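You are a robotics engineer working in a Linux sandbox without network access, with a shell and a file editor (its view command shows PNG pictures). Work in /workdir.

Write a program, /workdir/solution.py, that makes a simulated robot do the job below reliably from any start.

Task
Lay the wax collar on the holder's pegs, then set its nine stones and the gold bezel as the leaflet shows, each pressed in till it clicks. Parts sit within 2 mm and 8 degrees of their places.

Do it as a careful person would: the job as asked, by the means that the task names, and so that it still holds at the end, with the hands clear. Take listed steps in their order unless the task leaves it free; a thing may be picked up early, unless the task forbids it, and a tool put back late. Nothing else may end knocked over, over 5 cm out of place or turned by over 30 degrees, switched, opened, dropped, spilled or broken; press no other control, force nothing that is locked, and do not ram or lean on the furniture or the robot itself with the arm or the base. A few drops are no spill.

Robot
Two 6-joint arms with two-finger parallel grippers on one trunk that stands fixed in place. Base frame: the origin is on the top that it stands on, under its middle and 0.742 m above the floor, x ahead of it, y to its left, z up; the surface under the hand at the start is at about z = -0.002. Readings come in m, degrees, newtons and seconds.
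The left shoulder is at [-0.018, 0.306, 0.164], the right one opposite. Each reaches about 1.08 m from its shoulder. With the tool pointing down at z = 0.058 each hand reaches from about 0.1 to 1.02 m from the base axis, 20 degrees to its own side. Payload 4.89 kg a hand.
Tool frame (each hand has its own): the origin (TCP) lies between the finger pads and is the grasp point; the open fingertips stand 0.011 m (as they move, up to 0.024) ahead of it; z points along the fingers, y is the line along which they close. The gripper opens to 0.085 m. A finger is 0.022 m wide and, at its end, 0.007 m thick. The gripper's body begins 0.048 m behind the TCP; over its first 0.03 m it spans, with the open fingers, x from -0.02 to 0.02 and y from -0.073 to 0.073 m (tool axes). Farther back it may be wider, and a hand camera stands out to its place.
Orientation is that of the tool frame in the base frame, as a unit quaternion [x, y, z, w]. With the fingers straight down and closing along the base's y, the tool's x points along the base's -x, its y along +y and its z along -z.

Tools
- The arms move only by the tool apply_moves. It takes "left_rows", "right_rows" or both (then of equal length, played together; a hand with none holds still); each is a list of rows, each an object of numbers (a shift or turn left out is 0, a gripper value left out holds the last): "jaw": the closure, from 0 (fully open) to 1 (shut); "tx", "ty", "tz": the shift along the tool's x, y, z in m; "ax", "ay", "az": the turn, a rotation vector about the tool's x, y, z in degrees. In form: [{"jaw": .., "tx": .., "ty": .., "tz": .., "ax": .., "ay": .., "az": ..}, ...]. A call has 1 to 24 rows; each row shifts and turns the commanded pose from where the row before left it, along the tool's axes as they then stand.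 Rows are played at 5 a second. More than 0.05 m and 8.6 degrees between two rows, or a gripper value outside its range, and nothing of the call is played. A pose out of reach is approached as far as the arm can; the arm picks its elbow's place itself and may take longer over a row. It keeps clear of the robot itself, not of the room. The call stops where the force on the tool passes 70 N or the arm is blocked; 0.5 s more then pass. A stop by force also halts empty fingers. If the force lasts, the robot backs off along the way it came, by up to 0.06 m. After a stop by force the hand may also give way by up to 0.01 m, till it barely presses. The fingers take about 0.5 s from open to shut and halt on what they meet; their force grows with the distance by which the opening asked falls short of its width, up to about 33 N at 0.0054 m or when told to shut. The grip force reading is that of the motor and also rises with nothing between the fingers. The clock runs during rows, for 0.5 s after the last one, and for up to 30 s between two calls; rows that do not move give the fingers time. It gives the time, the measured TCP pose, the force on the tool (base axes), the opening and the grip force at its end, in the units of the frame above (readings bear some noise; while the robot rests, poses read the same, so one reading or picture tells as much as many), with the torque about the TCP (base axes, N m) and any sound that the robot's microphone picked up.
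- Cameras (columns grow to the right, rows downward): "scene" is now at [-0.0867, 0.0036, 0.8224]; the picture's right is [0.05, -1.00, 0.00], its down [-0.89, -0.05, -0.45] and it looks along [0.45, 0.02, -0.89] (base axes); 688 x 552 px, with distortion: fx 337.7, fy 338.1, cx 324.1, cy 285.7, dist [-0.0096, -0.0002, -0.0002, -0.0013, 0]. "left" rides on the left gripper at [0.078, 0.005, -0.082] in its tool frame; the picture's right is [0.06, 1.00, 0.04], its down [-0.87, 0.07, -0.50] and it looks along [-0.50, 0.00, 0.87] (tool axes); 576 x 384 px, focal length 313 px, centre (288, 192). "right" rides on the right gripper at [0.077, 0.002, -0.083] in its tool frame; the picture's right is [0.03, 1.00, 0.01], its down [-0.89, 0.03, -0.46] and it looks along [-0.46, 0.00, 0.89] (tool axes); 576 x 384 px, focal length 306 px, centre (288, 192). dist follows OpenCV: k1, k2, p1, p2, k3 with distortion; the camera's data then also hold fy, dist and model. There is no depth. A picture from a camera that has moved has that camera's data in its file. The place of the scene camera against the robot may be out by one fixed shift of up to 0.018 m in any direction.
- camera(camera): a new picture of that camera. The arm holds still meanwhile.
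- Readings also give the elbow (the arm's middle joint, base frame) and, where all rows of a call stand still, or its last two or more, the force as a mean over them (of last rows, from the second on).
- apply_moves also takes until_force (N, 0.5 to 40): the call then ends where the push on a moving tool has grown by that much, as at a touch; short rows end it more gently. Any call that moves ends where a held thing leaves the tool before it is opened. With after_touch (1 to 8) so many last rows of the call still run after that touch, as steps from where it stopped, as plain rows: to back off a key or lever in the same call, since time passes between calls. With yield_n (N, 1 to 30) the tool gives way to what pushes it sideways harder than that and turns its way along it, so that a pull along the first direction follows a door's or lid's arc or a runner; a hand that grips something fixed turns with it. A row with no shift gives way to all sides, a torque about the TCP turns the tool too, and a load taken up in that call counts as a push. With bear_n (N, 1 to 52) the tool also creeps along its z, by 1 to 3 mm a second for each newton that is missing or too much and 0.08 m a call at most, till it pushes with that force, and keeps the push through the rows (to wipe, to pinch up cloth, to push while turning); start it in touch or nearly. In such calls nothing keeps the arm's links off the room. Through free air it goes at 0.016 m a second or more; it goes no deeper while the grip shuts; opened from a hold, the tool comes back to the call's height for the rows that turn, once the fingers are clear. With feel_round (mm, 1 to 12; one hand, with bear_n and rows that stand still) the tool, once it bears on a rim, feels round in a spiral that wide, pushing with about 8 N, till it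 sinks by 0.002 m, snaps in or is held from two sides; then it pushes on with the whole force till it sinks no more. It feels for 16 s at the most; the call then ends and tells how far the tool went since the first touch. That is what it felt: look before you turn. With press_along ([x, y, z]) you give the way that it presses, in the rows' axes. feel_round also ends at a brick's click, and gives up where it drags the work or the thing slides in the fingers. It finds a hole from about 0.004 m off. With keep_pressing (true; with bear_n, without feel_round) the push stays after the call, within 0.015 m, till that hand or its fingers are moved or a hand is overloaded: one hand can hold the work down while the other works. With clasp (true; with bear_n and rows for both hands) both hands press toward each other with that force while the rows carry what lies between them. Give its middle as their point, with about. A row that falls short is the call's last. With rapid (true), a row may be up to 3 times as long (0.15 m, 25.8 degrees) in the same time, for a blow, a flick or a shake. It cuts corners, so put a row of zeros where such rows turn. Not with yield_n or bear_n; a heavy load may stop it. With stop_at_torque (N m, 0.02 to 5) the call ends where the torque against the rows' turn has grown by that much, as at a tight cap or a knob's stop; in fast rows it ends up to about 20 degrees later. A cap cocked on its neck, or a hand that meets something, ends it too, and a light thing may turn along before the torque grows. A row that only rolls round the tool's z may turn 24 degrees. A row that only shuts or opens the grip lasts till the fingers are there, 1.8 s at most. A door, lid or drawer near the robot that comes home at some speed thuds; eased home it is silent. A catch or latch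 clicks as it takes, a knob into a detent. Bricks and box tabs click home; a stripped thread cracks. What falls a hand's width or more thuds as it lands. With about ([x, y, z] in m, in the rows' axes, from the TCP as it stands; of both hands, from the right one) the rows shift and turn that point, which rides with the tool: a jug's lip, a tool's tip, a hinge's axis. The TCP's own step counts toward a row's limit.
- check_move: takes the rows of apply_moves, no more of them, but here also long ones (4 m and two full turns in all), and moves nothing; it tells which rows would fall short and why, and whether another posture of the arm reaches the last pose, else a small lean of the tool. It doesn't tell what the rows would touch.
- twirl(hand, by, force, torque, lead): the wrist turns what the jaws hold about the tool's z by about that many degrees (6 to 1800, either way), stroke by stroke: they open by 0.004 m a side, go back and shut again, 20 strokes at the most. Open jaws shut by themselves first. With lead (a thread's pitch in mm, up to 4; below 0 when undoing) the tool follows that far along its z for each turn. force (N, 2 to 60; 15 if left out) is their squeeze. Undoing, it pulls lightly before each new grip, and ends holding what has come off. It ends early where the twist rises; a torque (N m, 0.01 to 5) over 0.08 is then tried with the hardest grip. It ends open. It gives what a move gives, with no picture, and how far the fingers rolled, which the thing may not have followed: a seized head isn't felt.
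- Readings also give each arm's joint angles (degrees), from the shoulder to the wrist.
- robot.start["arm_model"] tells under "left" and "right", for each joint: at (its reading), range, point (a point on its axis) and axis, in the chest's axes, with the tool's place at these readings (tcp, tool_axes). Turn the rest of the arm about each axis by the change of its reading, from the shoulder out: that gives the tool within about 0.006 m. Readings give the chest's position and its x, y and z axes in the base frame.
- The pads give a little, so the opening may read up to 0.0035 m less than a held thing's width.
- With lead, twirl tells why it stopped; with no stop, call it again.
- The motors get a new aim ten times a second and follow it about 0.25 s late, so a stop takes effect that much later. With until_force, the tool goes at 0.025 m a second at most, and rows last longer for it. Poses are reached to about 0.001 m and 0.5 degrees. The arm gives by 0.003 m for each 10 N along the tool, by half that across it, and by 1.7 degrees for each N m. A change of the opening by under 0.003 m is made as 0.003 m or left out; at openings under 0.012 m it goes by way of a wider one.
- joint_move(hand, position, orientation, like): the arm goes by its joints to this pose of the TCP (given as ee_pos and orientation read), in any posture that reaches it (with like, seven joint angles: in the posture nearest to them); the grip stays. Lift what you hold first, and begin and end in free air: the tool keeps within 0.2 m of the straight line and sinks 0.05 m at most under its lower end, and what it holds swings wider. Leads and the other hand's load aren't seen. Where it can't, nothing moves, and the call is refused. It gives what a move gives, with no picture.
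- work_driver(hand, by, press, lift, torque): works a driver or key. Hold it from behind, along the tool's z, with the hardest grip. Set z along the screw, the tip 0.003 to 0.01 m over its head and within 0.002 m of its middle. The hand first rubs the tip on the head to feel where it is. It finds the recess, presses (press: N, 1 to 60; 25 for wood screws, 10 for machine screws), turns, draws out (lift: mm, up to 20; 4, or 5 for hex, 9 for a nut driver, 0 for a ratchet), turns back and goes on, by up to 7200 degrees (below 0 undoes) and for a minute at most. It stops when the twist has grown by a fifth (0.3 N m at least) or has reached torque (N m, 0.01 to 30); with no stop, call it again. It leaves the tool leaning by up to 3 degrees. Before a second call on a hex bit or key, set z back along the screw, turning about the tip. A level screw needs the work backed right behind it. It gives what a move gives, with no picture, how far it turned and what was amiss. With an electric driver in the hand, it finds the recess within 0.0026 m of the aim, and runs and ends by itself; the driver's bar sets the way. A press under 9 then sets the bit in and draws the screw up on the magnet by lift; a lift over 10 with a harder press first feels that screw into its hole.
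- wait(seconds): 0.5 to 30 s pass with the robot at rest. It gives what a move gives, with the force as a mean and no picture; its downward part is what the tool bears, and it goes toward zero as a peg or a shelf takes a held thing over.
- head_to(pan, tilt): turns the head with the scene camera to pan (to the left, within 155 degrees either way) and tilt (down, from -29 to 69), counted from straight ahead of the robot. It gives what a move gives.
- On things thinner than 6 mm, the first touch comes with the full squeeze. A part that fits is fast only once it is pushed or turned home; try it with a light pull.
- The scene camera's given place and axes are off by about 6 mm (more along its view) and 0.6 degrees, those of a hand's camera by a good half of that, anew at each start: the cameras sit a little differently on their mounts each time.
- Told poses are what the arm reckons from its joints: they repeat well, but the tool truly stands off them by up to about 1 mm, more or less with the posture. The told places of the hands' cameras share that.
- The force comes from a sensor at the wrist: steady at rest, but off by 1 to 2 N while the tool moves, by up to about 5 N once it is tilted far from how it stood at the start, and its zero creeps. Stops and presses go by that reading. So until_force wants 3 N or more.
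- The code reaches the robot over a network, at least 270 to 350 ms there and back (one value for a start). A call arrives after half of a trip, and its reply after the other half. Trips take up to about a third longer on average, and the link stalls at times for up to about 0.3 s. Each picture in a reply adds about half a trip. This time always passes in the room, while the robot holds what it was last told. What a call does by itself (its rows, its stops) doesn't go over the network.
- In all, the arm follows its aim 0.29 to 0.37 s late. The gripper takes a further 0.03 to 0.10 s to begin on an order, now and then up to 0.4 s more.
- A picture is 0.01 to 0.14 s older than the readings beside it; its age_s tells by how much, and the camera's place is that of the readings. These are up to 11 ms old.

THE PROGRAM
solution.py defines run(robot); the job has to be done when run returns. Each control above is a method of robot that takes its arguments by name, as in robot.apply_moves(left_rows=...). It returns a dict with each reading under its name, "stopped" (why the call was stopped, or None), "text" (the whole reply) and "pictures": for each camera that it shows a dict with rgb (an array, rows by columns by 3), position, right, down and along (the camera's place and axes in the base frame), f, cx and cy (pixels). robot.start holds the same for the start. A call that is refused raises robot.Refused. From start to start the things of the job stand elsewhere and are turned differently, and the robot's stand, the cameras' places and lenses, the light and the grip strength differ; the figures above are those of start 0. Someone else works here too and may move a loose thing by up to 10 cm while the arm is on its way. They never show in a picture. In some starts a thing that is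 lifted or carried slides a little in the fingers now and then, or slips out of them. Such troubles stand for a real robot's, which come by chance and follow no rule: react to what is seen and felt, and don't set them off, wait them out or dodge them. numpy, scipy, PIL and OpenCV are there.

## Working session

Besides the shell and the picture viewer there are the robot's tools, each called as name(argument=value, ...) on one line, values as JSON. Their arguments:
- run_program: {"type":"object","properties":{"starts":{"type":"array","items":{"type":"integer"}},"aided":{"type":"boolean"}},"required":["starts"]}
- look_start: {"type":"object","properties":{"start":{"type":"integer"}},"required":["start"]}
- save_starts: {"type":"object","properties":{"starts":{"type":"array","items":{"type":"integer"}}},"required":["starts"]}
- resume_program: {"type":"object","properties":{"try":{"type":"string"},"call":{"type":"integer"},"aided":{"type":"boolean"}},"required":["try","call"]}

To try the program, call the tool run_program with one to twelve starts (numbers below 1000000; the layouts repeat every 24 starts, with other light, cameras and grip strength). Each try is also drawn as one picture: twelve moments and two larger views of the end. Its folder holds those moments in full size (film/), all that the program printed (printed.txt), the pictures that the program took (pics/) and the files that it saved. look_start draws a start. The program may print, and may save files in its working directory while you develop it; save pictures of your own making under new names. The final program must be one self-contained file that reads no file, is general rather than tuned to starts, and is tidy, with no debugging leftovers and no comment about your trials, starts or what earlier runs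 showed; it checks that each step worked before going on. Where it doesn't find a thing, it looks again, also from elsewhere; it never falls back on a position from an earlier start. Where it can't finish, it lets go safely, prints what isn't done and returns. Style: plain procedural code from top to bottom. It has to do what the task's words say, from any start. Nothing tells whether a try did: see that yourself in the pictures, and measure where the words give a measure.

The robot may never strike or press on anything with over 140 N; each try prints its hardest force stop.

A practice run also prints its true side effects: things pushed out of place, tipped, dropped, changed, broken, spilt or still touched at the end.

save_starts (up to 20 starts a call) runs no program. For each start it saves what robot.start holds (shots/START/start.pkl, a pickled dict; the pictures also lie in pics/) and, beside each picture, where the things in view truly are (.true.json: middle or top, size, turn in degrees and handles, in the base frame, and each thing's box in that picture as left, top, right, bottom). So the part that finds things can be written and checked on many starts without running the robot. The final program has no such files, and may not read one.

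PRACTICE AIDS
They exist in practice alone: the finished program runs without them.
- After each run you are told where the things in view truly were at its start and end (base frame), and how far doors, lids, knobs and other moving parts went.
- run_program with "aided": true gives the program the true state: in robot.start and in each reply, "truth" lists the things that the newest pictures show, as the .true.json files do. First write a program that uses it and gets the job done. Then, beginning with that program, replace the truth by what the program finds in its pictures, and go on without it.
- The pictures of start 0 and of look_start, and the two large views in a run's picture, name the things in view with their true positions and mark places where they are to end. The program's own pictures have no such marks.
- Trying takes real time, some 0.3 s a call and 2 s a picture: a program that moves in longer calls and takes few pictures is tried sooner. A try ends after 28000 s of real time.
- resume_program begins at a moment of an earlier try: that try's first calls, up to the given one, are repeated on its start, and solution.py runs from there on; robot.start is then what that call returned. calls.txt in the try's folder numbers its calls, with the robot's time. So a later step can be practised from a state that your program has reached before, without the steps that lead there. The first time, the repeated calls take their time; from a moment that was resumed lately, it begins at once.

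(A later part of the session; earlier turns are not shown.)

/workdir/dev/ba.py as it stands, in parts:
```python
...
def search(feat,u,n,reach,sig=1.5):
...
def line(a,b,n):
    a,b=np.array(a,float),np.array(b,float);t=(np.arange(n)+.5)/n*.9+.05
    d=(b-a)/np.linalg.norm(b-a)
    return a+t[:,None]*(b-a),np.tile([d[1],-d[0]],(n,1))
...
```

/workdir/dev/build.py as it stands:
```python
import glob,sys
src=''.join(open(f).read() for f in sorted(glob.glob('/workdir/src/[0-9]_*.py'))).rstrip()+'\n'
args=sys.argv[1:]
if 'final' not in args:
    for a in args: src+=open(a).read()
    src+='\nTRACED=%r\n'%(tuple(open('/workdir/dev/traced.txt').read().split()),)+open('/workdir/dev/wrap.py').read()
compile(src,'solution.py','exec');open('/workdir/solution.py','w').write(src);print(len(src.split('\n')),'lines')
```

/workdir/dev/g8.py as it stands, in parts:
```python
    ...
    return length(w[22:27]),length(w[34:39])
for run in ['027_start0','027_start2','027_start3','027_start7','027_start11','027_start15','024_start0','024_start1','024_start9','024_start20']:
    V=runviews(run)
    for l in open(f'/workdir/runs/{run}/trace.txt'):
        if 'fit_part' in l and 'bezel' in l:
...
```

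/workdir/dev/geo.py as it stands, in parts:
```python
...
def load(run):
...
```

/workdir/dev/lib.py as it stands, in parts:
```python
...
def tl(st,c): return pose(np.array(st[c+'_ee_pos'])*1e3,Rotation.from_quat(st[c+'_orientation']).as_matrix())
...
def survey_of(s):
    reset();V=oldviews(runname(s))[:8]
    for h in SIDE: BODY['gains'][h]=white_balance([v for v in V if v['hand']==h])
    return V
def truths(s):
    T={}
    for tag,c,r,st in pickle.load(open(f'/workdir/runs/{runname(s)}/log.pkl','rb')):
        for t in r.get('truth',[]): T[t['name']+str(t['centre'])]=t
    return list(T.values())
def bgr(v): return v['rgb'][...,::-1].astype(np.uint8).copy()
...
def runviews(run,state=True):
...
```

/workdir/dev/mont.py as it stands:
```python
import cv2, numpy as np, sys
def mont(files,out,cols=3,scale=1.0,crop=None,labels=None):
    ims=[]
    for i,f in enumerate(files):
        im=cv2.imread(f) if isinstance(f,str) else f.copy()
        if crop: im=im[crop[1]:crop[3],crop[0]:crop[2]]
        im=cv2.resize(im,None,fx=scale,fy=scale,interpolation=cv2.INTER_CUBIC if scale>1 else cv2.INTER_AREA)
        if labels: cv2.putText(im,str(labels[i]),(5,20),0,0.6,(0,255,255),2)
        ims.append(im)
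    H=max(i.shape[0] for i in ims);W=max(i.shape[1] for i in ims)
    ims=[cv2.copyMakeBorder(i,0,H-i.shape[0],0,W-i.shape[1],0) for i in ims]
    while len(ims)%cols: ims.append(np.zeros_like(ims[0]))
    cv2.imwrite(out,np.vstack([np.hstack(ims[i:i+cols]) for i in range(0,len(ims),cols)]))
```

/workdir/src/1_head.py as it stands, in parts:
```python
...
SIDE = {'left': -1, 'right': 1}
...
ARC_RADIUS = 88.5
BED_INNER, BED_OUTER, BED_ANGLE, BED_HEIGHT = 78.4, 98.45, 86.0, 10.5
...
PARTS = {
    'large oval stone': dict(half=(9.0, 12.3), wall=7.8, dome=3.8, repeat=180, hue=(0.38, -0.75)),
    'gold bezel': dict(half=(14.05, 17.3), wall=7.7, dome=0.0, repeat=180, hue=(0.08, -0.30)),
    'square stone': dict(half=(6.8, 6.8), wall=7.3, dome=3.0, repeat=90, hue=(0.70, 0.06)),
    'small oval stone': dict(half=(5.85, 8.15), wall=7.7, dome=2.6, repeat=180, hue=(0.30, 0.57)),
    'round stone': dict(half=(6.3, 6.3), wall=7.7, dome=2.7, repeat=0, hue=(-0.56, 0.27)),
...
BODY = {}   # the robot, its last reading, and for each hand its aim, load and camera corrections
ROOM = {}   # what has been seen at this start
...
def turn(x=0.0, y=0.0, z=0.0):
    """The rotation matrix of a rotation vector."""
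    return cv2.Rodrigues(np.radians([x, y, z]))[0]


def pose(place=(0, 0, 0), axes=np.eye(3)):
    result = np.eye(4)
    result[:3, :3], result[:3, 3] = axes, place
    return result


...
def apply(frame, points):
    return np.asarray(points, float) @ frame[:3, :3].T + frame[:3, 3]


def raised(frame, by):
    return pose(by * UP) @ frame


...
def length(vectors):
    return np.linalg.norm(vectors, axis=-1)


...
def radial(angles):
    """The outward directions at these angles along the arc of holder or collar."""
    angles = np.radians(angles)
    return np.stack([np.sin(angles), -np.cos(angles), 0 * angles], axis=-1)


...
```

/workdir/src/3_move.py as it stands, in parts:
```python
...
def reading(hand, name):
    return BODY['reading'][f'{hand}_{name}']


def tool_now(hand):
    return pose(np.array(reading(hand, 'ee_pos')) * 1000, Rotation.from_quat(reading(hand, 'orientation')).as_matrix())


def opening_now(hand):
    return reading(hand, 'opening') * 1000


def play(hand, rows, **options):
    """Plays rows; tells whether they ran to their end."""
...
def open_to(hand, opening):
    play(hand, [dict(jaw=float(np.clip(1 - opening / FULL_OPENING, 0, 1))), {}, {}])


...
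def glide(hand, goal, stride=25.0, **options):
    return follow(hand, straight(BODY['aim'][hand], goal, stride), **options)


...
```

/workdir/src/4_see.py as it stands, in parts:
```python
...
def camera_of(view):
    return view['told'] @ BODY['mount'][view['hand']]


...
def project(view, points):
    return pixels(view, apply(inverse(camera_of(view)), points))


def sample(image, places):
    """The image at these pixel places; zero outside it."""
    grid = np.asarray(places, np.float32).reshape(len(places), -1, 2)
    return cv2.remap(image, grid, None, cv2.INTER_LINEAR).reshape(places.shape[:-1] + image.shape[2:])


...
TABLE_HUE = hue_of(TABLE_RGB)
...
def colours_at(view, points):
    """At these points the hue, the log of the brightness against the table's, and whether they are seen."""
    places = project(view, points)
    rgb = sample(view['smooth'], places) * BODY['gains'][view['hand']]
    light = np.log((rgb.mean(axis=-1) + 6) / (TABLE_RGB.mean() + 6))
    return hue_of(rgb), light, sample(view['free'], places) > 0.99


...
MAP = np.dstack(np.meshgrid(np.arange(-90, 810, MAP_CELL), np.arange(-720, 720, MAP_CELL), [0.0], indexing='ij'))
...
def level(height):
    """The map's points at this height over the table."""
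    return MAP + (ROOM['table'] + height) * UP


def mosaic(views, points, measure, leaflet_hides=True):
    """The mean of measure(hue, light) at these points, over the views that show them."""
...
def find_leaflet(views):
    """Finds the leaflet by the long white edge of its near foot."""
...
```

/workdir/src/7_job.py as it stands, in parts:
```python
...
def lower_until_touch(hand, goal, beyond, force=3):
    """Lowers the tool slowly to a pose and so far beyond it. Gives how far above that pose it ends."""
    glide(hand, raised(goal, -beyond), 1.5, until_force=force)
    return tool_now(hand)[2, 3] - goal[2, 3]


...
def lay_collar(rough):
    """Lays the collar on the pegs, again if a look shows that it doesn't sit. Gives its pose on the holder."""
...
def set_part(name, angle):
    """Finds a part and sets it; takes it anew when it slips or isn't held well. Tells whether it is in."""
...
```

resume_program(try="028_start22", call=167, aided=true)

```text
start 22: the program ran to its end; ended at 378 s after 11 calls; force stops 0; side effects: collar halo is still touched; picture: runs/029_start22/film.png
truly, at the start (base frame, m): wax collar model middle [0.282, 0.279, 0.012], turned -86.0 degrees; large oval stone middle [0.22, -0.322, 0.0], turned 42.0 degrees; square stone middle [0.405, -0.293, 0.005], turned -27.0 degrees; square stone middle [0.251, -0.176, 0.0], turned -99.0 degrees; small oval stone middle [0.32, 0.124, 0.0], turned -158.0 degrees; small oval stone middle [0.397, -0.447, 0.0], turned -12.0 degrees; round stone middle [0.254, -0.245, 0.0], turned -68.0 degrees; round stone middle [0.439, -0.161, 0.0], turned 139.0 degrees; small round stone middle [0.43, -0.003, 0.0], turned -128.0 degrees; small round stone middle [0.448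, -0.35, 0.005], turned 179.0 degrees; beaded bezel middle [0.244, -0.381, -0.002], turned 22.0 degrees; leaflet middle [0.558, 0.103, 0.138], turned -84.0 degrees; shellac jar middle [0.751, -0.421, 0.046], turned -135.0 degrees; stone sorting board middle [0.407, -0.316, -0.003], turned -87.0 degrees
truly, at the end (base frame, m): wax collar model middle [0.332, -0.048, 0.026], turned -83.0 degrees; large oval stone middle [0.301, -0.052, 0.032], turned 97.0 degrees; square stone middle [0.405, -0.293, 0.005], turned -27.0 degrees; square stone middle [0.251, -0.176, 0.0], turned -99.0 degrees; small oval stone middle [0.397, -0.447, 0.0], turned -12.0 degrees; round stone middle [0.254, -0.245, 0.0], turned -68.0 degrees; round stone middle [0.439, -0.161, 0.0], turned 139.0 degrees; small round stone middle [0.43, -0.003, 0.0], turned -128.0 degrees; small round stone middle [0.448, -0.35, 0.005], turned 179.0 degrees; beaded bezel middle [0.301, -0.052, 0.03], turned 97.0 degrees; stone sorting board middle [0.407, -0.316, -0.003], turned -87.0 degrees; leaflet middle [0.558, 0.103, 0.138], turned -84.0 degrees; model rest middle [0.282, 0.277, 0.001], turned -97.0 degrees
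3 [0.1, -0.1, -0.1] [-1.7, 1.0, 8.1] [-1.73, 1.04, 8.08] [0.14, -0.03, 0.0] 27.6  
6 [0.2, -0.1, -0.2] [-3.2, 3.1, 15.8] [-3.0, 2.9, 15.81] [0.15, -0.01, -0.02] 28.0  
9 [0.3, -0.1, -0.4] [-4.5, 5.0, 23.8] [-4.37, 4.7, 23.43] [0.19, 0.06, -0.03] 28.4  
12 [0.4, -0.2, -0.5] [-5.2, 5.9, 28.9] [-5.31, 5.97, 28.79] [0.26, 0.12, -0.03] 28.4  
15 [0.6, -0.3, -0.7] [-6.8, 7.6, 36.6] [-6.65, 7.71, 36.5] [0.3, 0.15, -0.03] 28.8  
18 [0.3, 0.1, -1.7] [-8.5, 9.9, 42.5] [-8.64, 10.04, 42.17] [0.3, 0.22, 0.03] 27.6 snap 
21 [0.4, 0.1, -1.8] [-8.6, 10.9, 48.8] [-8.61, 10.86, 48.88] [0.29, 0.25, 0.02] 28.0  
up [0.7, 0.0, 0.5] [0.0, -0.5, -0.1] [-0.23, -0.47, -0.01] [0.07, 0.01, 0.01] 29.3  stopped in row 10 (left hand): the held thing left the tool; the commanded pose 
bear 30 [0.8, -0.3, -1.5] [-2.9, 4.7, 28.3] [-3.47, 4.98, 24.6] [0.11, 0.16, 0.03] 26.7  
bear 52 [1.3, -0.3, -1.7] [-6.9, 10.2, 53.2] [-6.09, 9.84, 49.43] [0.25, 0.38, 0.02] 28.0  
rest [1.3, -0.4, -1.7] [-6.6, 10.2, 53.4] [-6.63, 10.29, 53.42] [0.22, 0.39, 0.03] 28.0  
calls 12 pictures 0 snaps 1 clock 377.6 cpu 0
```

resume_program(try="028_start8", call=326, aided=true)

```text
start 8: the program ran to its end; ended at 639 s after 10 calls; force stops 2, the hardest at 108 N; side effects: collar stone6 is still touched; picture: runs/030_start8/film.png
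truly, at the start (base frame, m): wax collar model middle [0.227, 0.285, 0.011], turned -106.0 degrees; large oval stone middle [0.156, 0.033, 0.001], turned -178.0 degrees; square stone middle [0.389, 0.089, 0.0], turned 44.0 degrees; square stone middle [0.359, -0.401, 0.0], turned -132.0 degrees; small oval stone middle [0.315, -0.12, 0.0], turned -171.0 degrees; small oval stone middle [0.439, -0.357, 0.0], turned -81.0 degrees; round stone middle [0.257, -0.284, 0.006], turned -137.0 degrees; round stone middle [0.413, 0.013, 0.0], turned 163.0 degrees; small round stone middle [0.429, 0.087, 0.0], turned -40.0 degrees; small round stone middle [0.158, -0.362, 0.006], turned 88.0 degrees; beaded bezel middle [0.097, -0.105, -0.002], turned -124.0 degrees; shellac jar middle [0.545, -0.459, 0.048], turned -81.0 degrees; leaflet middle [0.561, 0.003, 0.119], turned -97.0 degrees; stone sorting board middle [0.218, -0.269, -0.002], turned -86.0 degrees
truly, at the end (base frame, m): wax collar model middle [0.261, 0.036, 0.027], turned -96.0 degrees; large oval stone middle [0.229, 0.039, 0.033], turned 84.0 degrees; square stone middle [0.231, 0.008, 0.033], turned -6.0 degrees; square stone middle [0.237, 0.07, 0.033], turned 175.0 degrees; small oval stone middle [0.252, 0.092, 0.033], turned -94.0 degrees; small oval stone middle [0.242, -0.017, 0.033], turned -95.0 degrees; round stone middle [0.258, -0.037, 0.033], turned -178.0 degrees; round stone middle [0.272, 0.108, 0.033], turned -168.0 degrees; small round stone middle [0.429, 0.087, 0.0], turned -40.0 degrees; small round stone middle [0.158, -0.362, 0.006], turned 88.0 degrees; beaded bezel middle [0.229, 0.039, 0.031], turned -95.0 degrees; model rest middle [0.225, 0.285, 0.001], turned -106.0 degrees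; leaflet middle [0.561, 0.003, 0.119], turned -97.0 degrees; stone sorting board middle [0.218, -0.269, -0.002], turned -86.0 degrees
3 [0.0, -0.1, -0.1] [-2.8, 1.3, 8.5] [-2.71, 1.36, 8.57] [0.08, -0.08, 0.01] 0.0  
6 [0.1, -0.1, -0.2] [-4.5, 2.7, 17.5] [-4.55, 2.83, 17.42] [0.11, -0.01, 0.01] 0.0  
9 [0.1, -0.1, -0.3] [-6.3, 4.3, 25.9] [-6.38, 4.34, 26.1] [0.14, 0.05, 0.0] 0.0  
12 [0.2, -0.2, -0.4] [-8.2, 5.6, 34.8] [-8.15, 5.77, 34.76] [0.18, 0.1, 0.0] 0.0  
15 [0.4, -0.4, -0.5] [-9.4, 6.8, 43.5] [-9.37, 6.84, 43.07] [0.2, 0.15, -0.02] 0.0  
18 [0.4, -0.3, -0.2] [-9.5, 7.1, 35.5] [-17.32, 12.28, 71.87] [0.16, 0.17, -0.01] 0.0  stopped in row 4 (left hand): the force on the tool passed its limit at 76 N (th
up [0.4, -0.3, 0.2] [-1.1, 0.1, -0.1] [-1.08, 0.15, 0.37] [-0.02, -0.17, 0.01] 0.0  
bear 30 [0.8, -0.5, -0.7] [-7.3, 5.2, 28.9] [-6.52, 4.65, 25.8] [0.13, 0.05, 0.01] 0.0  
bear 52 [1.2, -0.8, 0.4] [-0.9, 1.1, 0.1] [-10.53, 7.75, 44.94] [-0.17, -0.14, 0.03] 0.0  stopped in row 4 (left hand): the force on the tool passed its limit at 108 N (t
rest [0.8, -0.5, 0.0] [-0.5, 0.3, 2.6] [-0.3, 0.61, 2.76] [-0.08, -0.12, 0.01] 0.0  
calls 11 pictures 0 snaps 1 clock 638.9 cpu 0
```

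```bash
cd /workdir/dev && cat > x5.py <<'EOF'
def run(robot):
    BODY.update(robot=robot, reading=robot.start, working='left', load=[], sounds=[], gains={}, camera={}, mount={hand: np.eye(4) for hand in SIDE})
    BODY['aim'] = {hand: tool_now(hand) for hand in SIDE}
    h = 'left'; t0 = tool_now(h)
    def show(): return '%s %s z%.1f op%.1f %s %s' % (reading(h, 'ft_force'), reading(h, 'wrist_torque'), (tool_now(h) - t0)[2, 3], opening_now(h), BODY['reading'].get('heard') or '', (BODY['reading']['stopped'] or '')[62:78])
    for op, x, y in ((0, 0, 0), (0, 0, 0), (0, 0, 1), (0, 0, -1), (0, 0, 2), (0, 0, -2), (0, 0, 3.5), (0, 0, -3.5), (0, 0, 5), (0, 4, 0), (0, 4, 3.5), (0, -4, 3.5), (0, 0, 0), (0, 0, 3.5), (0, 0, -3.5), (3, 0, 0), (5, 0, 0)):
        glide(h, raised(t0, 8), 3.0)
        if op: open_to(h, op)
        g = t0 @ pose((x, y, 0)); glide(h, raised(g, 6)); t = lower_until_touch(h, g, 3)
        play(h, [{}] * 10, bear_n=52); print(op, x, y, '%.1f' % t, show())
        BODY['aim'][h] = raised(tool_now(h), -0.37 * reading(h, 'ft_force')[2])
    glide(h, raised(t0, 8), 3.0)
EOF
python build.py x5.py
```

```text
1469 lines
```

resume_program(try="028_start8", call=326, aided=true)

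```text
start 8: the program ran to its end; ended at 791 s after 71 calls; force stops 1, the hardest at 83 N; side effects: the hand isn't clear of collar stone3; picture: runs/031_start8/film.png
truly, at the start (base frame, m): wax collar model middle [0.227, 0.285, 0.011], turned -106.0 degrees; large oval stone middle [0.156, 0.033, 0.001], turned -178.0 degrees; square stone middle [0.389, 0.089, 0.0], turned 44.0 degrees; square stone middle [0.359, -0.401, 0.0], turned -132.0 degrees; small oval stone middle [0.315, -0.12, 0.0], turned -171.0 degrees; small oval stone middle [0.439, -0.357, 0.0], turned -81.0 degrees; round stone middle [0.257, -0.284, 0.006], turned -137.0 degrees; round stone middle [0.413, 0.013, 0.0], turned 163.0 degrees; small round stone middle [0.429, 0.087, 0.0], turned -40.0 degrees; small round stone middle [0.158, -0.362, 0.006], turned 88.0 degrees; beaded bezel middle [0.097, -0.105, -0.002], turned -124.0 degrees; shellac jar middle [0.545, -0.459, 0.048], turned -81.0 degrees; leaflet middle [0.561, 0.003, 0.119], turned -97.0 degrees; stone sorting board middle [0.218, -0.269, -0.002], turned -86.0 degrees
truly, at the end (base frame, m): wax collar model middle [0.261, 0.036, 0.027], turned -96.0 degrees; large oval stone middle [0.228, 0.039, 0.033], turned 84.0 degrees; square stone middle [0.231, 0.007, 0.033], turned -6.0 degrees; square stone middle [0.237, 0.069, 0.033], turned 175.0 degrees; small oval stone middle [0.252, 0.092, 0.033], turned -94.0 degrees; small oval stone middle [0.241, -0.018, 0.033], turned -95.0 degrees; round stone middle [0.257, -0.037, 0.033], turned -178.0 degrees; round stone middle [0.272, 0.108, 0.033], turned -170.0 degrees; small round stone middle [0.158, -0.362, 0.006], turned 88.0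 degrees; beaded bezel middle [0.228, 0.039, 0.031], turned -95.0 degrees; model rest middle [0.225, 0.285, 0.001], turned -106.0 degrees; leaflet middle [0.561, 0.003, 0.119], turned -97.0 degrees; stone sorting board middle [0.218, -0.269, -0.002], turned -86.0 degrees
0 0 0 0.0 [-1.5, -0.4, 2.1] [0.01, -0.21, 0.0] z0.0 op0.0   limit at 83 N (
0 0 0 -0.1 [-12.0, 9.3, 52.3] [0.09, 0.13, 0.0] z-0.7 op0.0  
0 0 1 0.1 [-11.9, 9.3, 52.1] [0.1, 0.12, -0.01] z-0.8 op0.0  
0 0 -1 0.0 [-11.7, 8.7, 52.0] [0.19, 0.24, -0.01] z-0.6 op0.0  
0 0 2 -0.0 [-11.4, 9.4, 51.9] [0.04, 0.18, 0.0] z-0.8 op0.0  
0 0 -2 0.0 [-11.1, 8.1, 51.9] [0.28, 0.29, 0.0] z-0.6 op0.0  
0 0 3.5 -0.1 [-11.2, 9.1, 52.2] [0.06, 0.17, -0.01] z-0.7 op0.0  
0 0 -3.5 0.0 [-11.4, 8.6, 51.9] [0.25, 0.28, 0.02] z-0.8 op0.0  
0 0 5 0.3 [-10.8, 8.7, 52.4] [0.03, 0.12, -0.03] z-0.8 op0.0  
0 4 0 0.1 [-9.7, 6.3, 51.1] [0.29, 0.06, 0.03] z-0.6 op0.0  
0 4 3.5 0.1 [-9.5, 6.0, 50.7] [0.13, -0.12, 0.04] z-0.8 op0.0  
0 -4 3.5 0.1 [-11.1, 9.8, 51.9] [-0.04, 0.34, -0.08] z-1.0 op0.0  
0 0 0 0.1 [-11.2, 9.7, 52.1] [0.07, 0.26, 0.01] z-0.5 op0.0  
0 0 3.5 -0.0 [-10.3, 8.2, 57.7] [0.01, 0.16, -0.02] z-0.8 op0.0  
0 0 -3.5 0.1 [-10.8, 8.8, 51.3] [0.23, 0.38, 0.0] z-0.7 op0.0  
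3 0 0 0.1 [-10.7, 8.4, 51.9] [0.22, 0.3, -0.03] z-0.6 op0.0  
5 0 0 -0.5 [-8.5, 6.3, 51.1] [0.25, 0.27, 0.02] z-1.3 op6.8  
calls 72 pictures 0 snaps 1 clock 790.8 cpu 0
```

```bash
cd /workdir/dev && t(){ awk -v a=$2 -v b=$3 '$1>=a && $1<=b' ../runs/$1/trace.txt | cut -c1-${4:-250}; echo; }; t 028_start4 127 150 | grep -v "open_to\|glide"; grep "check_sighting" ../runs/028_start4/trace.txt | cut -c38-75 | tr '\n' ' '; cat > g9.py <<'EOF'
from lib import *
V=[v for v in runviews('028_start4') if v['n']>128]
p=np.array([362,128,16.])
W=[v for v in V if sample(v['free'],project(v,p)[None])[0]>.99]
print([v['n'] for v in W])
def crop(v,p,half=42,z=4):
    c=project(v,np.array(p,float)).round().astype(int)-half
    return cv2.warpAffine(bgr(v),np.array([[z,0,-z*c[0]],[0,z,-z*c[1]]],float),(2*half*z,)*2,flags=cv2.INTER_CUBIC)
W=sorted(W,key=lambda v:length(camera_of(v)[:3,3]-p))
print([t for t in W[0]['truth'] if 'large' in t['name']])
cv2.imwrite('/workdir/view/a.png',np.vstack([np.hstack([bgr(V[0]),bgr(V[1])]),np.hstack([crop(v,p,48,3) for v in W[:8:2]])]))
EOF
python g9.py
```

```text
 129  put_in_seat(right large oval stone <276.8 76.1 25.0 y-96.1 t0.0> 0.00 <-0.2 -0.0 27.8 y-0.4 t0.3>) -> False
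 129   travel(right <276.9 75.8 70.9 y83.5 t0.3>) -> False | <359.8 -6.9 81.9 y57.4 t0.5> F[-0.5, 0.1, -0.8] op0.0 g45.5  nd): the held thing left the tool; the commanded
 131  check_sighting(large oval stone [359.8, -6.9, 14.9]) -> None
 131   look_at(right [359.8, -6.9, 14.9] 170 57.39 15) -> view
 131    travel(right <386.4 35.9 84.7 y57.4 t15.0>) -> True | <386.1 36.1 85.0 y57.3 t15.1> F[-0.9, 0.2, 0.4] op0.0 g45.7  
 134   spot_parts((view) large oval stone [..]) -> ((0.45 [361.8, -37.9, 14.9]) (0.40 [298.8, -28.9, 14.9]) (0.23 [328.8, -39.9, 14.9]) (0.17 [299.8, 52.1, 14.9]))
 134   look_at(right [359.8, -6.9, 14.9] 280 147.27 15) -> view
 134    travel(right <323.4 21.8 196.9 y147.3 t15.0>) -> True | <323.1 21.4 196.9 y147.2 t15.0> F[-0.5, 0.4, -0.6] op0.0 g45.0  
 137   spot_parts((view view) large oval stone [..]) -> (11)
 137  check_sighting(large oval stone [234.0, 350.0, -0.27]) -> None
 137   look_at(right [234.0, 350.0, -0.27] 170 147.22 15) -> view
 137    travel(right <208.4 365.7 79.8 y147.2 t0.0>) -> True | <207.6 365.6 80.3 y147.4 t0.2> F[-0.6, 0.4, 0.1] op0.0 g45.8  
 140   spot_parts((view) large oval stone [..]) -> ((0.62 [239.0, 351.0, -0.27]) (0.56 [265.0, 367.0, -0.27]) (0.49 [287.0, 384.0, -0.27]) (0.43 [266.0, 300.0, -0.27]))
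 140   look_at(right [239.0, 351.0, -0.27] 165 147.37 -25) -> view
 140    travel(right <241.3 348.8 81.1 y147.4 t25.0>) -> True | <240.6 349.1 81.9 y147.6 t25.0> F[0.4, 1.5, -0.5] op0.0 g45.4  
 143   fit_part((view view) large oval stone [239.0, 351.0, -0.27]) -> {pose:<239.8 354.9 -5.5 y-148.1 t87.6> scale:1.05 match:0.53}
 143   look_at(right [239.0, 351.0, -0.27] 165 237.37 -20) -> view
 143    travel(right <236.4 348.0 81.1 y-142.6 t20.0>) -> True | <236.8 347.3 81.5 y-142.8 t19.9> F[-0.2, 1.0, -0.4] op0.0 g45.7  
 146   fit_part((view view view) large oval stone [239.0, 351.0, -0.27]) -> {pose:<241.0 344.4 2.3 y133.0 t78.7> scale:1.05 match:0.47}
 146   look_at(right [239.0, 351.0, -0.27] 165 327.37 -20) -> view
 146    travel(right <239.9 347.0 81.1 y-92.6 t20.0>) -> True | <240.8 347.1 81.1 y-92.5 t20.0> F[-0.8, -0.1, -0.4] op0.0 g45.3  

 [456.0, -352.0, -0.27]) -> (right <45  [359.8, -6.9, 14.9]) -> None  [234.0, 350.0, -0.27]) -> None  [295.0, 274.0, -0.27]) -> None  [272.0, 306.0, -0.27]) -> None  [354.0, 251.0, -0.27]) -> None  [325.0, 227.0, -0.27]) -> None  [308.0, 370.0, -0.27]) -> None  [308.0, 402.0, -0.27]) -> None  [316.0, 298.0, -0.27]) -> None  [384.0, 160.0, 14.9]) -> None  [294.0, 319.0, -0.27]) -> None  [396.0, 288.0, -0.27]) -> None  [354.0, 252.0, -0.27]) -> None  [260.0, 370.0, -0.27]) -> None  [293.0, 318.0, -0.27]) -> None  [272.0, 372.0, -0.27]) -> None  [274.0, 183.0, 14.9]) -> None  [395.0, 287.0, -0.27]) -> None  [338.0, 182.0, 14.9]) -> None  [392.0, 280.0, -0.27]) -> None  [363.0, 297.0, -0.27]) -> None  [394.0, 277.0, -0.27]) -> None  [304.0, 401.0, -0.27]) -> None  [394.0, 278.0, -0.27]) -> None [136, 159, 190, 197, 200, 212, 215, 258, 261, 264, 268, 300, 306, 309, 312, 315, 319, 322, 329, 359, 365, 374, 379, 394, 397, 400, 406, 409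, 415, 418, 428, 431, 449]
[{'name': 'large oval stone', 'centre': [0.362, 0.128, 0.016], 'size': [0.019, 0.026, 0.012], 'yaw': 133.0, 'tilt': 180, 'foot_top_z': [0.01, 0.022]}]
```

View /workdir/view/a.png

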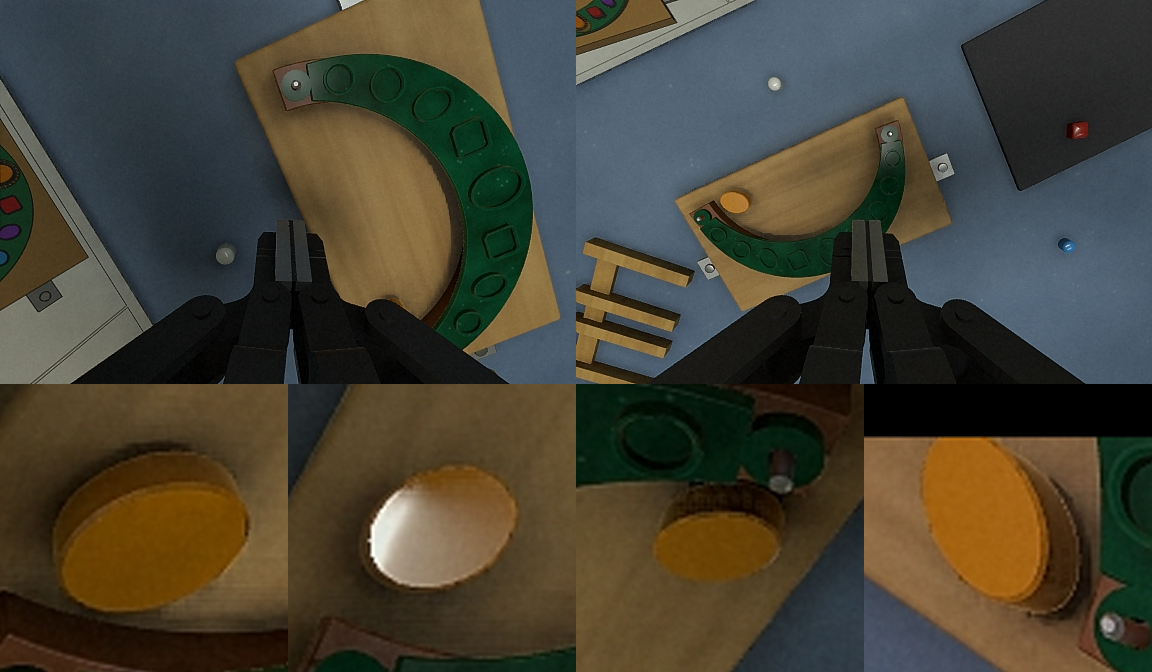

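```bash
cd /workdir/dev && cat > drops.py <<'EOF'
from lib import *
for d in sorted(sum((glob.glob('/workdir/runs/'+a) for a in sys.argv[1:]),[])):
    try: L=pickle.load(open(d+'/log.pkl','rb'))
    except Exception: continue
    if len(L[0])!=3 or not os.path.exists(d+'/trace.txt'): continue
    tr=[(int(l.split()[0]),l.split('(')[1].split(')')[0]) for l in open(d+'/trace.txt') if ' set_part(' in l or ' lay_collar(' in l]
    for i,(n,kw,r) in enumerate(L):
        if isinstance(r,dict) and 'left the tool' in str(r.get('stopped')) and tr:
            h='left' if 'left_rows' in kw else 'right';nm=[b for a,b in tr if a<=i][-1]
            key={'gold':'bezel'}.get(nm.split()[0],' '.join(nm.split()[:-1])) if nm[0]!='<' else 'collar'
            ok=lambda t:t['name']==key or key in('bezel','collar') and key in t['name']
            old={tuple(t['centre']) for l in L[:i] if isinstance(l[2],dict) for t in l[2].get('truth') or [] if ok(t)}
            new=next(((t['centre'],t['tilt']) for l in L[i:] if l[0]=='camera' for t in l[2].get('truth') or [] if ok(t) and tuple(t['centre']) not in old),None)
            prev=[l for l in L[:i] if l[0]=='apply_moves'][-1][2]
            print(d[14:],i,nm,'from',(tl(prev,h)[:3,3]).round(),'at',tl(r,h)[:3,3].round(),r['stopped'][11:17],'of',len(kw[h+'_rows']),r.get('heard'),new)
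EOF
python drops.py '01*' '02*'
```

```text
024_start0 412 small round stone -68.80 from [ 429. -120.   52.] at [ 315. -128.   89.] row 7  of 24 None ([0.376, -0.115, 0.003], 0)
024_start1 241 small oval stone 37.45 from [ 109. -128.   51.] at [146. -84.  88.] row 5  of 13 None ([0.107, -0.129, 0.003], 0)
027_start0 207 large oval stone 0.00 from [184.  13.  52.] at [237.  14.  89.] row 6  of 11 None ([0.203, 0.012, 0.004], 0)
027_start0 524 round stone 53.70 from [ 185. -296.   50.] at [303. -40.  88.] row 24 of 24 None ([0.236, -0.052, 0.005], 90)
027_start0 549 round stone 53.70 from [ 418. -244.   51.] at [ 454. -150.  349.] row 19 of 24 thud ([0.444, -0.177, 0.005], 90)
028_start14 151 gold bezel 0.00 from [544. -77.  49.] at [237.   0.  88.] row 19 of 24 None ([0.126, -0.102, 0.0], 0)
028_start4 130 large oval stone 0.00 from [ 455. -352.   45.] at [360.  -7.  82.] row 24 of 24 None ([0.362, 0.128, 0.016], 180)
```

```bash
cd /workdir/dev && t(){ awk -v a=$2 -v b=$3 '$1>=a && $1<=b' ../runs/$1/trace.txt | cut -c1-${4:-250}; echo; }; t 028_start14 150 192 | grep -v "open_to\|glide\|look_at"; cat > g9.py <<'EOF'
from lib import *
V=[v for v in runviews('028_start14') if 150<v['n']<196]
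def crop(v,p,half=42,z=4):
    c=project(v,np.array(p,float)).round().astype(int)-half
    return cv2.warpAffine(bgr(v),np.array([[z,0,-z*c[0]],[0,z,-z*c[1]]],float),(2*half*z,)*2,flags=cv2.INTER_CUBIC)
o=[]
for v in V:
    for t in v['truth']:
        if 'bezel' in t['name']: print(v['n'],t['centre'],t['tilt']);o.append(crop(v,np.array(t['centre'])*1e3,48,2))
cv2.imwrite('/workdir/view/a.png',np.hstack(o))
EOF
python g9.py
```

```text
 150  put_in_seat(right gold bezel <221.4 105.7 29.5 y-89.1 t0.0> 0.00 <0.1 0.0 27.4 y-89.7 t0.3>) -> False
 150   travel(right <221.2 105.5 74.9 y-178.8 t0.3>) -> False | <237.2 0.5 88.0 y157.4 t0.1> F[0.4, -0.5, -0.1] op0.0 g73.0  nd): the held thing left the tool; the commanded
 152  check_sighting(gold bezel [237.2, 0.5, 19.61]) -> None
 152    travel(right <171.3 26.3 98.4 y157.4 t15.0>) -> True | <171.2 26.4 98.3 y157.6 t14.6> F[0.9, -0.2, 0.2] op0.0 g72.5  
 155   spot_parts((view) gold bezel [..]) -> ((0.38 [294.2, 47.5, 19.61]) (0.36 [301.2, 0.5, 19.61]) (0.35 [202.2, 50.5, 19.61]))
 155    travel(right <208.2 -71.7 210.2 y-112.4 t15.0>) -> True | <207.9 -70.7 210.4 y-112.2 t14.7> F[0.4, 0.4, 0.2] op0.0 g72.7  
 159   spot_parts((view view) gold bezel [..]) -> ((0.98 [119.2, -69.5, 4.72]) (0.38 [210.2, 177.5, 19.61]) (0.29 [316.2, 2.5, 19.61]) (0.27 [202.2, 64.5, 19.61]) (0.18 [276.2, 1.5, 19.61]) (0.15 [212.2, 106.5, 34.51]))
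 159  check_sighting(gold bezel [119.2, -69.5, 4.72]) -> (right <118.3 -69.8 5.4 y-66.5 t0.0> view)
 159    travel(right <73.0 -123.4 83.3 y-132.2 t15.0>) -> True | <72.5 -123.1 83.5 y-132.7 t14.8> F[0.9, 0.5, 0.8] op0.0 g73.0  
 164   spot_parts((view) gold bezel [..]) -> ((0.83 [118.2, -69.5, 4.72]))
 164    travel(right <113.0 -74.7 106.6 y-152.7 t25.0>) -> True | <113.3 -74.6 107.2 y-152.8 t24.9> F[-0.7, -1.9, -1.8] op0.0 g73.0  
 167   fit_part((view view) gold bezel [118.2, -69.5, 4.72]) -> {pose:<118.3 -69.8 -2.6 y113.5 t0.0> scale:1.03 match:0.89}
 167  take_part(right gold bezel <118.3 -69.8 5.4 y-66.5 t0.0> view) -> <3.9 0.0 20.1 y90.0 t35.0>
 168   travel(right <110.7 -73.2 45.8 y23.5 t35.0>) -> True | <110.5 -73.2 45.8 y23.4 t35.0> F[1.8, 1.2, 1.5] op36.0 g0.1  
 173   fit_outline((view) outline <118.3 -69.8 5.4 y-66.5 t0.0>) -> {pose:<118.0 -70.7 4.8 y-66.2 t0.0> scale:1.03 match:0.95}
 174   lower_until_touch(right <110.3 -74.1 23.2 y23.8 t35.0> 8) -> -1.52
 178  put_down(right gold bezel <3.9 0.0 20.1 y90.0 t35.0>) -> [102.0, -112.0, 2.22]
 178   travel(right <78.2 218.7 27.9 y23.9 t74.0>) -> False | <110.5 -74.2 48.6 y23.9 t34.9> F[1.6, 1.2, 0.7] op29.3 g91.7  
 178   travel(right <126.2 -101.3 27.9 y23.9 t74.0>) -> True | <126.0 -101.5 29.3 y24.2 t73.0> F[-1.0, -3.5, -1.0] op29.3 g92.3  
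 182   lower_until_touch(right <126.2 -101.3 15.9 y23.9 t74.0> 5) -> 13.48
 185  check_sighting(gold bezel [102.0, -112.0, 2.22]) -> (right <125.3 -101.9 -2.3 y-65.1 t0.0> view)
 186    travel(right <166.6 -81.5 80.9 y24.0 t15.0>) -> True | <167.4 -81.6 80.4 y24.1 t15.3> F[-0.4, -1.2, -1.2] op0.0 g73.1  
 189   spot_parts((view) gold bezel [..]) -> ((0.97 [126.0, -102.0, 4.72]))
 189    travel(right <131.8 -98.1 106.9 y24.1 t25.0>) -> True | <131.5 -97.9 107.5 y24.2 t24.6> F[1.3, 0.9, 0.6] op0.0 g72.6  
 192   fit_part((view view) gold bezel [126.0, -102.0, 4.72]) -> {pose:<125.3 -101.9 -2.3 y-65.1 t0.0> scale:1.03 match:0.90}
 192  take_part(right gold bezel <125.3 -101.9 -2.3 y-65.1 t0.0> view) -> <0.2 0.0 27.6 y89.8 t0.0>

188 [0.126, -0.102, 0.0] 0
191 [0.126, -0.102, 0.0] 0
195 [0.126, -0.102, 0.0] 0
```

View /workdir/view/a.png

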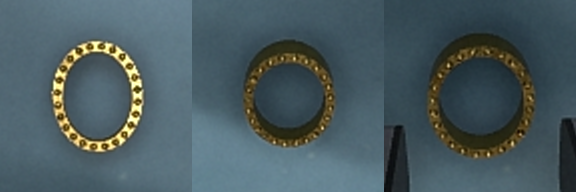

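```bash
cd /workdir/dev && cat > g10.py <<'EOF'
from lib import *
import re
ims=[]
for run in ['028_start4','028_start5','028_start6','028_start8','028_start10','028_start12','028_start13','028_start14','028_start22','027_start2','027_start3','027_start0']:
    V=runviews(run);im=np.full((380,380,3),255,np.uint8)
    xy=lambda h:np.c_[100+h[:,0]*280,60-h[:,1]*180].astype(int).tolist()
    for a in np.arange(-.2,1.01,.2): cv2.line(im,xy(np.array([[a,.4]]))[0],xy(np.array([[a,-2]]))[0],(0,0,0) if abs(a)<.01 else (225,)*3)
    for a in np.arange(-1.6,.3,.2): cv2.line(im,xy(np.array([[-1,a]]))[0],xy(np.array([[2,a]]))[0],(0,0,0) if abs(a)<.01 else (225,)*3)
    def put(v,P,col):
        h,l,s=colours_at(v,P)
        for p in xy(h[s]): cv2.circle(im,p,1,col,-1)
    rng=np.random.default_rng(0)
    for l in open(f'/workdir/runs/{run}/trace.txt'):
        m=re.search(r'check_sighting\((gold bezel|large oval stone).*-> \(\w+ <(\S+) (\S+) (\S+) y(\S+) t0',l)
        if m:
            n=int(l.split()[0]);P=pose([float(x) for x in m.groups()[1:4]],turn(z=float(m[5])));part=PARTS[m[1]]
            for v in [v for v in V if v['n']>n][:3]:
                r=radial(np.arange(0,360,9))*(*part['half'],0)
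                put(v,apply(P,(r*(.89 if m[1][0]=='g' else rng.uniform(.1,.9,(40,1))**.5)+(0,0,8.5))*ROOM['scale']),(0,170,0) if m[1][0]=='g' else (0,120,255))
    for v in V:
        if 33<v['n']<135:
            put(v,apply(ROOM['holder'][v['hand']],np.c_[rng.uniform(-45,45,20),rng.uniform(-40,0,20),np.full(20,-BED_HEIGHT)]),(200,0,0))
        if 33<v['n']<74:
            put(v,apply(ROOM['holder'][v['hand']],ARC_RADIUS*ROOM['scale']*radial(rng.uniform(-80,80,10))),(0,0,200))
    cv2.putText(im,run,(200,20),0,.5,(0,0,0));ims.append(im)
cv2.imwrite('/workdir/view/a.png',np.vstack([np.hstack(ims[i:i+4]) for i in range(0,12,4)]))
EOF
python g10.py
```

```text
(no output)
```

View /workdir/view/a.png

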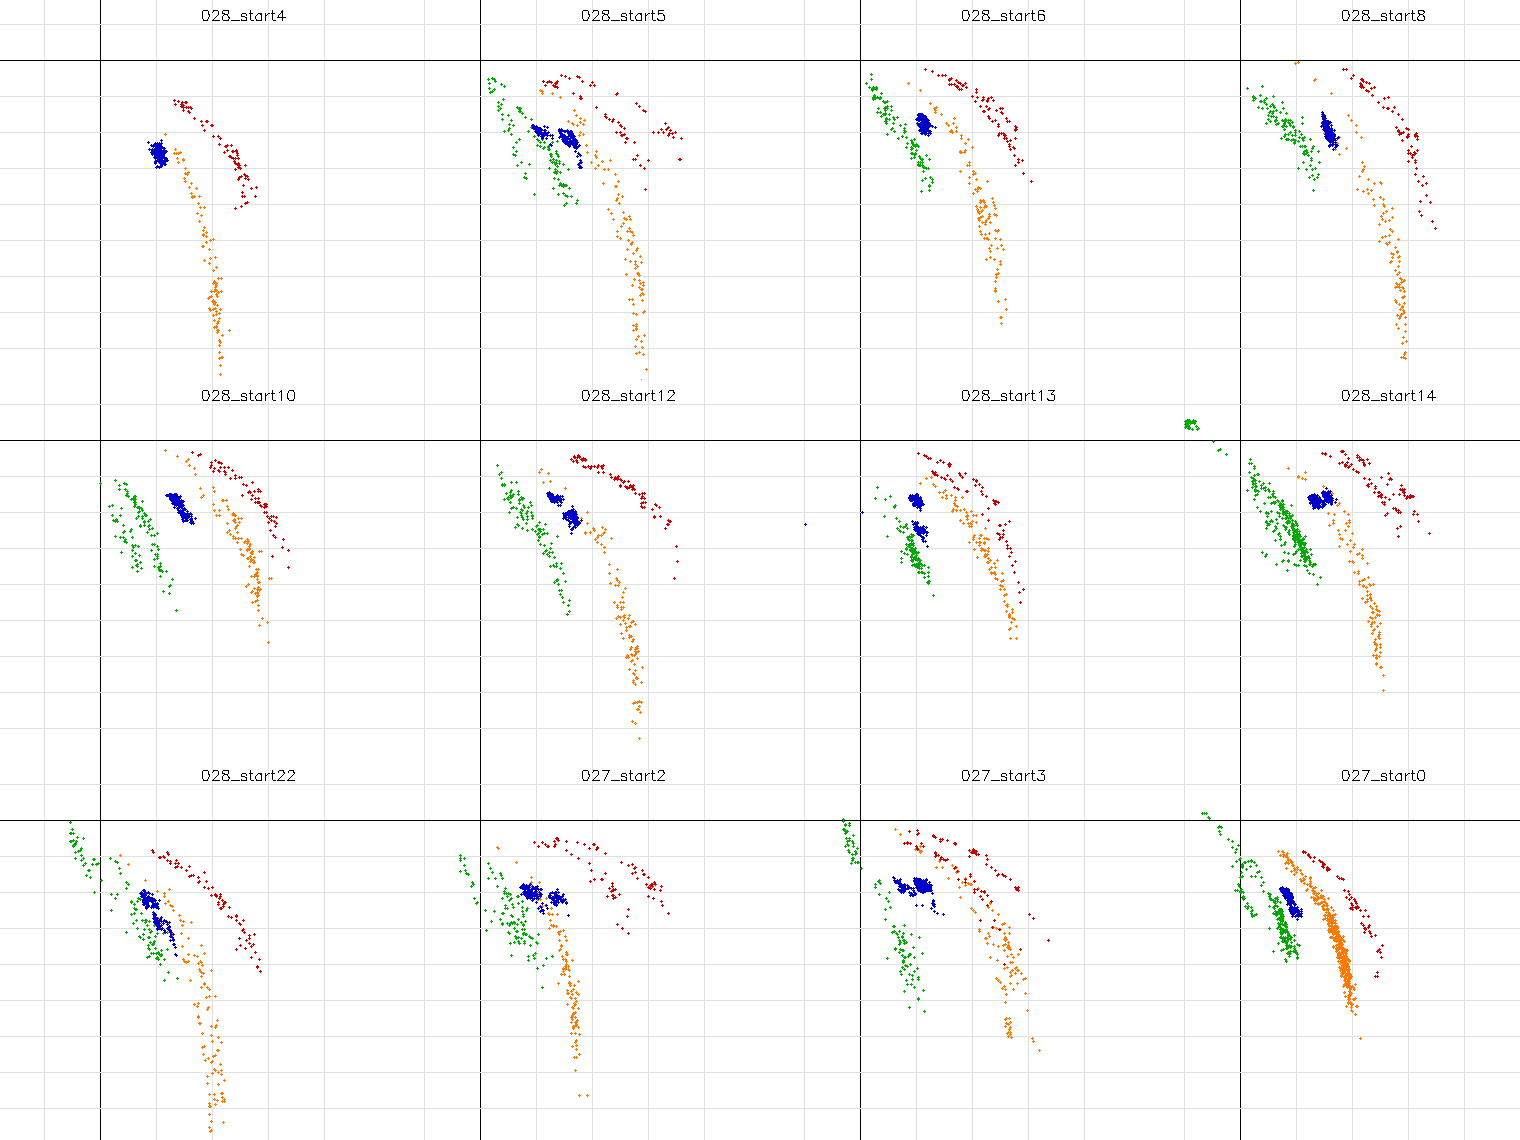

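```bash
cd /workdir/dev && cat > g11.py <<'EOF'
from lib import *
ims=[]
for s in range(24):
    V=survey_of(s);find_leaflet(V)
    blue=mosaic(V,level(0),lambda hue,_:length(hue-TABLE_HUE)<0.12);seen=mosaic(V,level(0),lambda hue,l:0*l+1)
    side=np.abs(MAP[0,:,1]+20)<480
    b=(blue[:,side]>.6).sum(1);n=seen[:,side].sum(1)
    ok=(b>.5*n)&(n>30)
    far=apply(ROOM['leaflet'],np.array([[.46,-.5,0],[.46,.5,0]])*ROOM['leaflet width'])[:,0].max()
    print(s,'edge',MAP[ok,0,0].max(),'seen to',MAP[n>30,0,0].max(),'leaf %.0f'%far,'parts',max(t['centre'][0] for t in truths(s) if 'stone'==t['name'][-5:] or 'bezel' in t['name']),'jar',[t['centre'][0] for t in truths(s) if 'shellac' in t['name']][:1])
    ims.append(cv2.resize(np.dstack([blue*255,seen*100,seen*100]).astype(np.uint8)[::-1,::-1],(360,225)))
cv2.imwrite('/workdir/view/a.png',np.vstack([np.hstack(ims[i:i+4]) for i in range(0,24,4)]))
EOF
python g11.py
```

```text
0 edge 714.0 seen to 808.0 leaf 652 parts 0.564 jar [0.619]
1 edge 710.0 seen to 798.0 leaf 704 parts 0.429 jar [0.674]
2 edge 700.0 seen to 808.0 leaf 694 parts 0.443 jar [0.622]
3 edge 620.0 seen to 808.0 leaf 631 parts 0.366 jar [0.583]
4 edge 688.0 seen to 808.0 leaf 724 parts 0.455 jar [0.611]
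5 edge 694.0 seen to 808.0 leaf 691 parts 0.44 jar [0.641]
6 edge 642.0 seen to 808.0 leaf 667 parts 0.421 jar [0.526]
7 edge 590.0 seen to 808.0 leaf 651 parts 0.393 jar [0.555]
8 edge 640.0 seen to 808.0 leaf 679 parts 0.439 jar [0.545]
9 edge 736.0 seen to 808.0 leaf 710 parts 0.461 jar [0.676]
10 edge 652.0 seen to 808.0 leaf 672 parts 0.396 jar [0.568]
11 edge 696.0 seen to 808.0 leaf 691 parts 0.49 jar [0.623]
12 edge 706.0 seen to 808.0 leaf 674 parts 0.499 jar [0.64]
13 edge 708.0 seen to 808.0 leaf 698 parts 0.588 jar [0.652]
14 edge 676.0 seen to 808.0 leaf 659 parts 0.543 jar [0.565]
15 edge 760.0 seen to 808.0 leaf 639 parts 0.48 jar [0.682]
16 edge 686.0 seen to 808.0 leaf 678 parts 0.46 jar [0.632]
17 edge 722.0 seen to 808.0 leaf 727 parts 0.446 jar [0.686]
18 edge 660.0 seen to 808.0 leaf 658 parts 0.46 jar [0.613]
19 edge 696.0 seen to 808.0 leaf 644 parts 0.513 jar [0.635]
20 edge 686.0 seen to 808.0 leaf 677 parts 0.432 jar [0.667]
21 edge 720.0 seen to 808.0 leaf 719 parts 0.491 jar [0.662]
22 edge 764.0 seen to 808.0 leaf 686 parts 0.448 jar [0.751]
23 edge 712.0 seen to 808.0 leaf 718 parts 0.474 jar [0.616]
```

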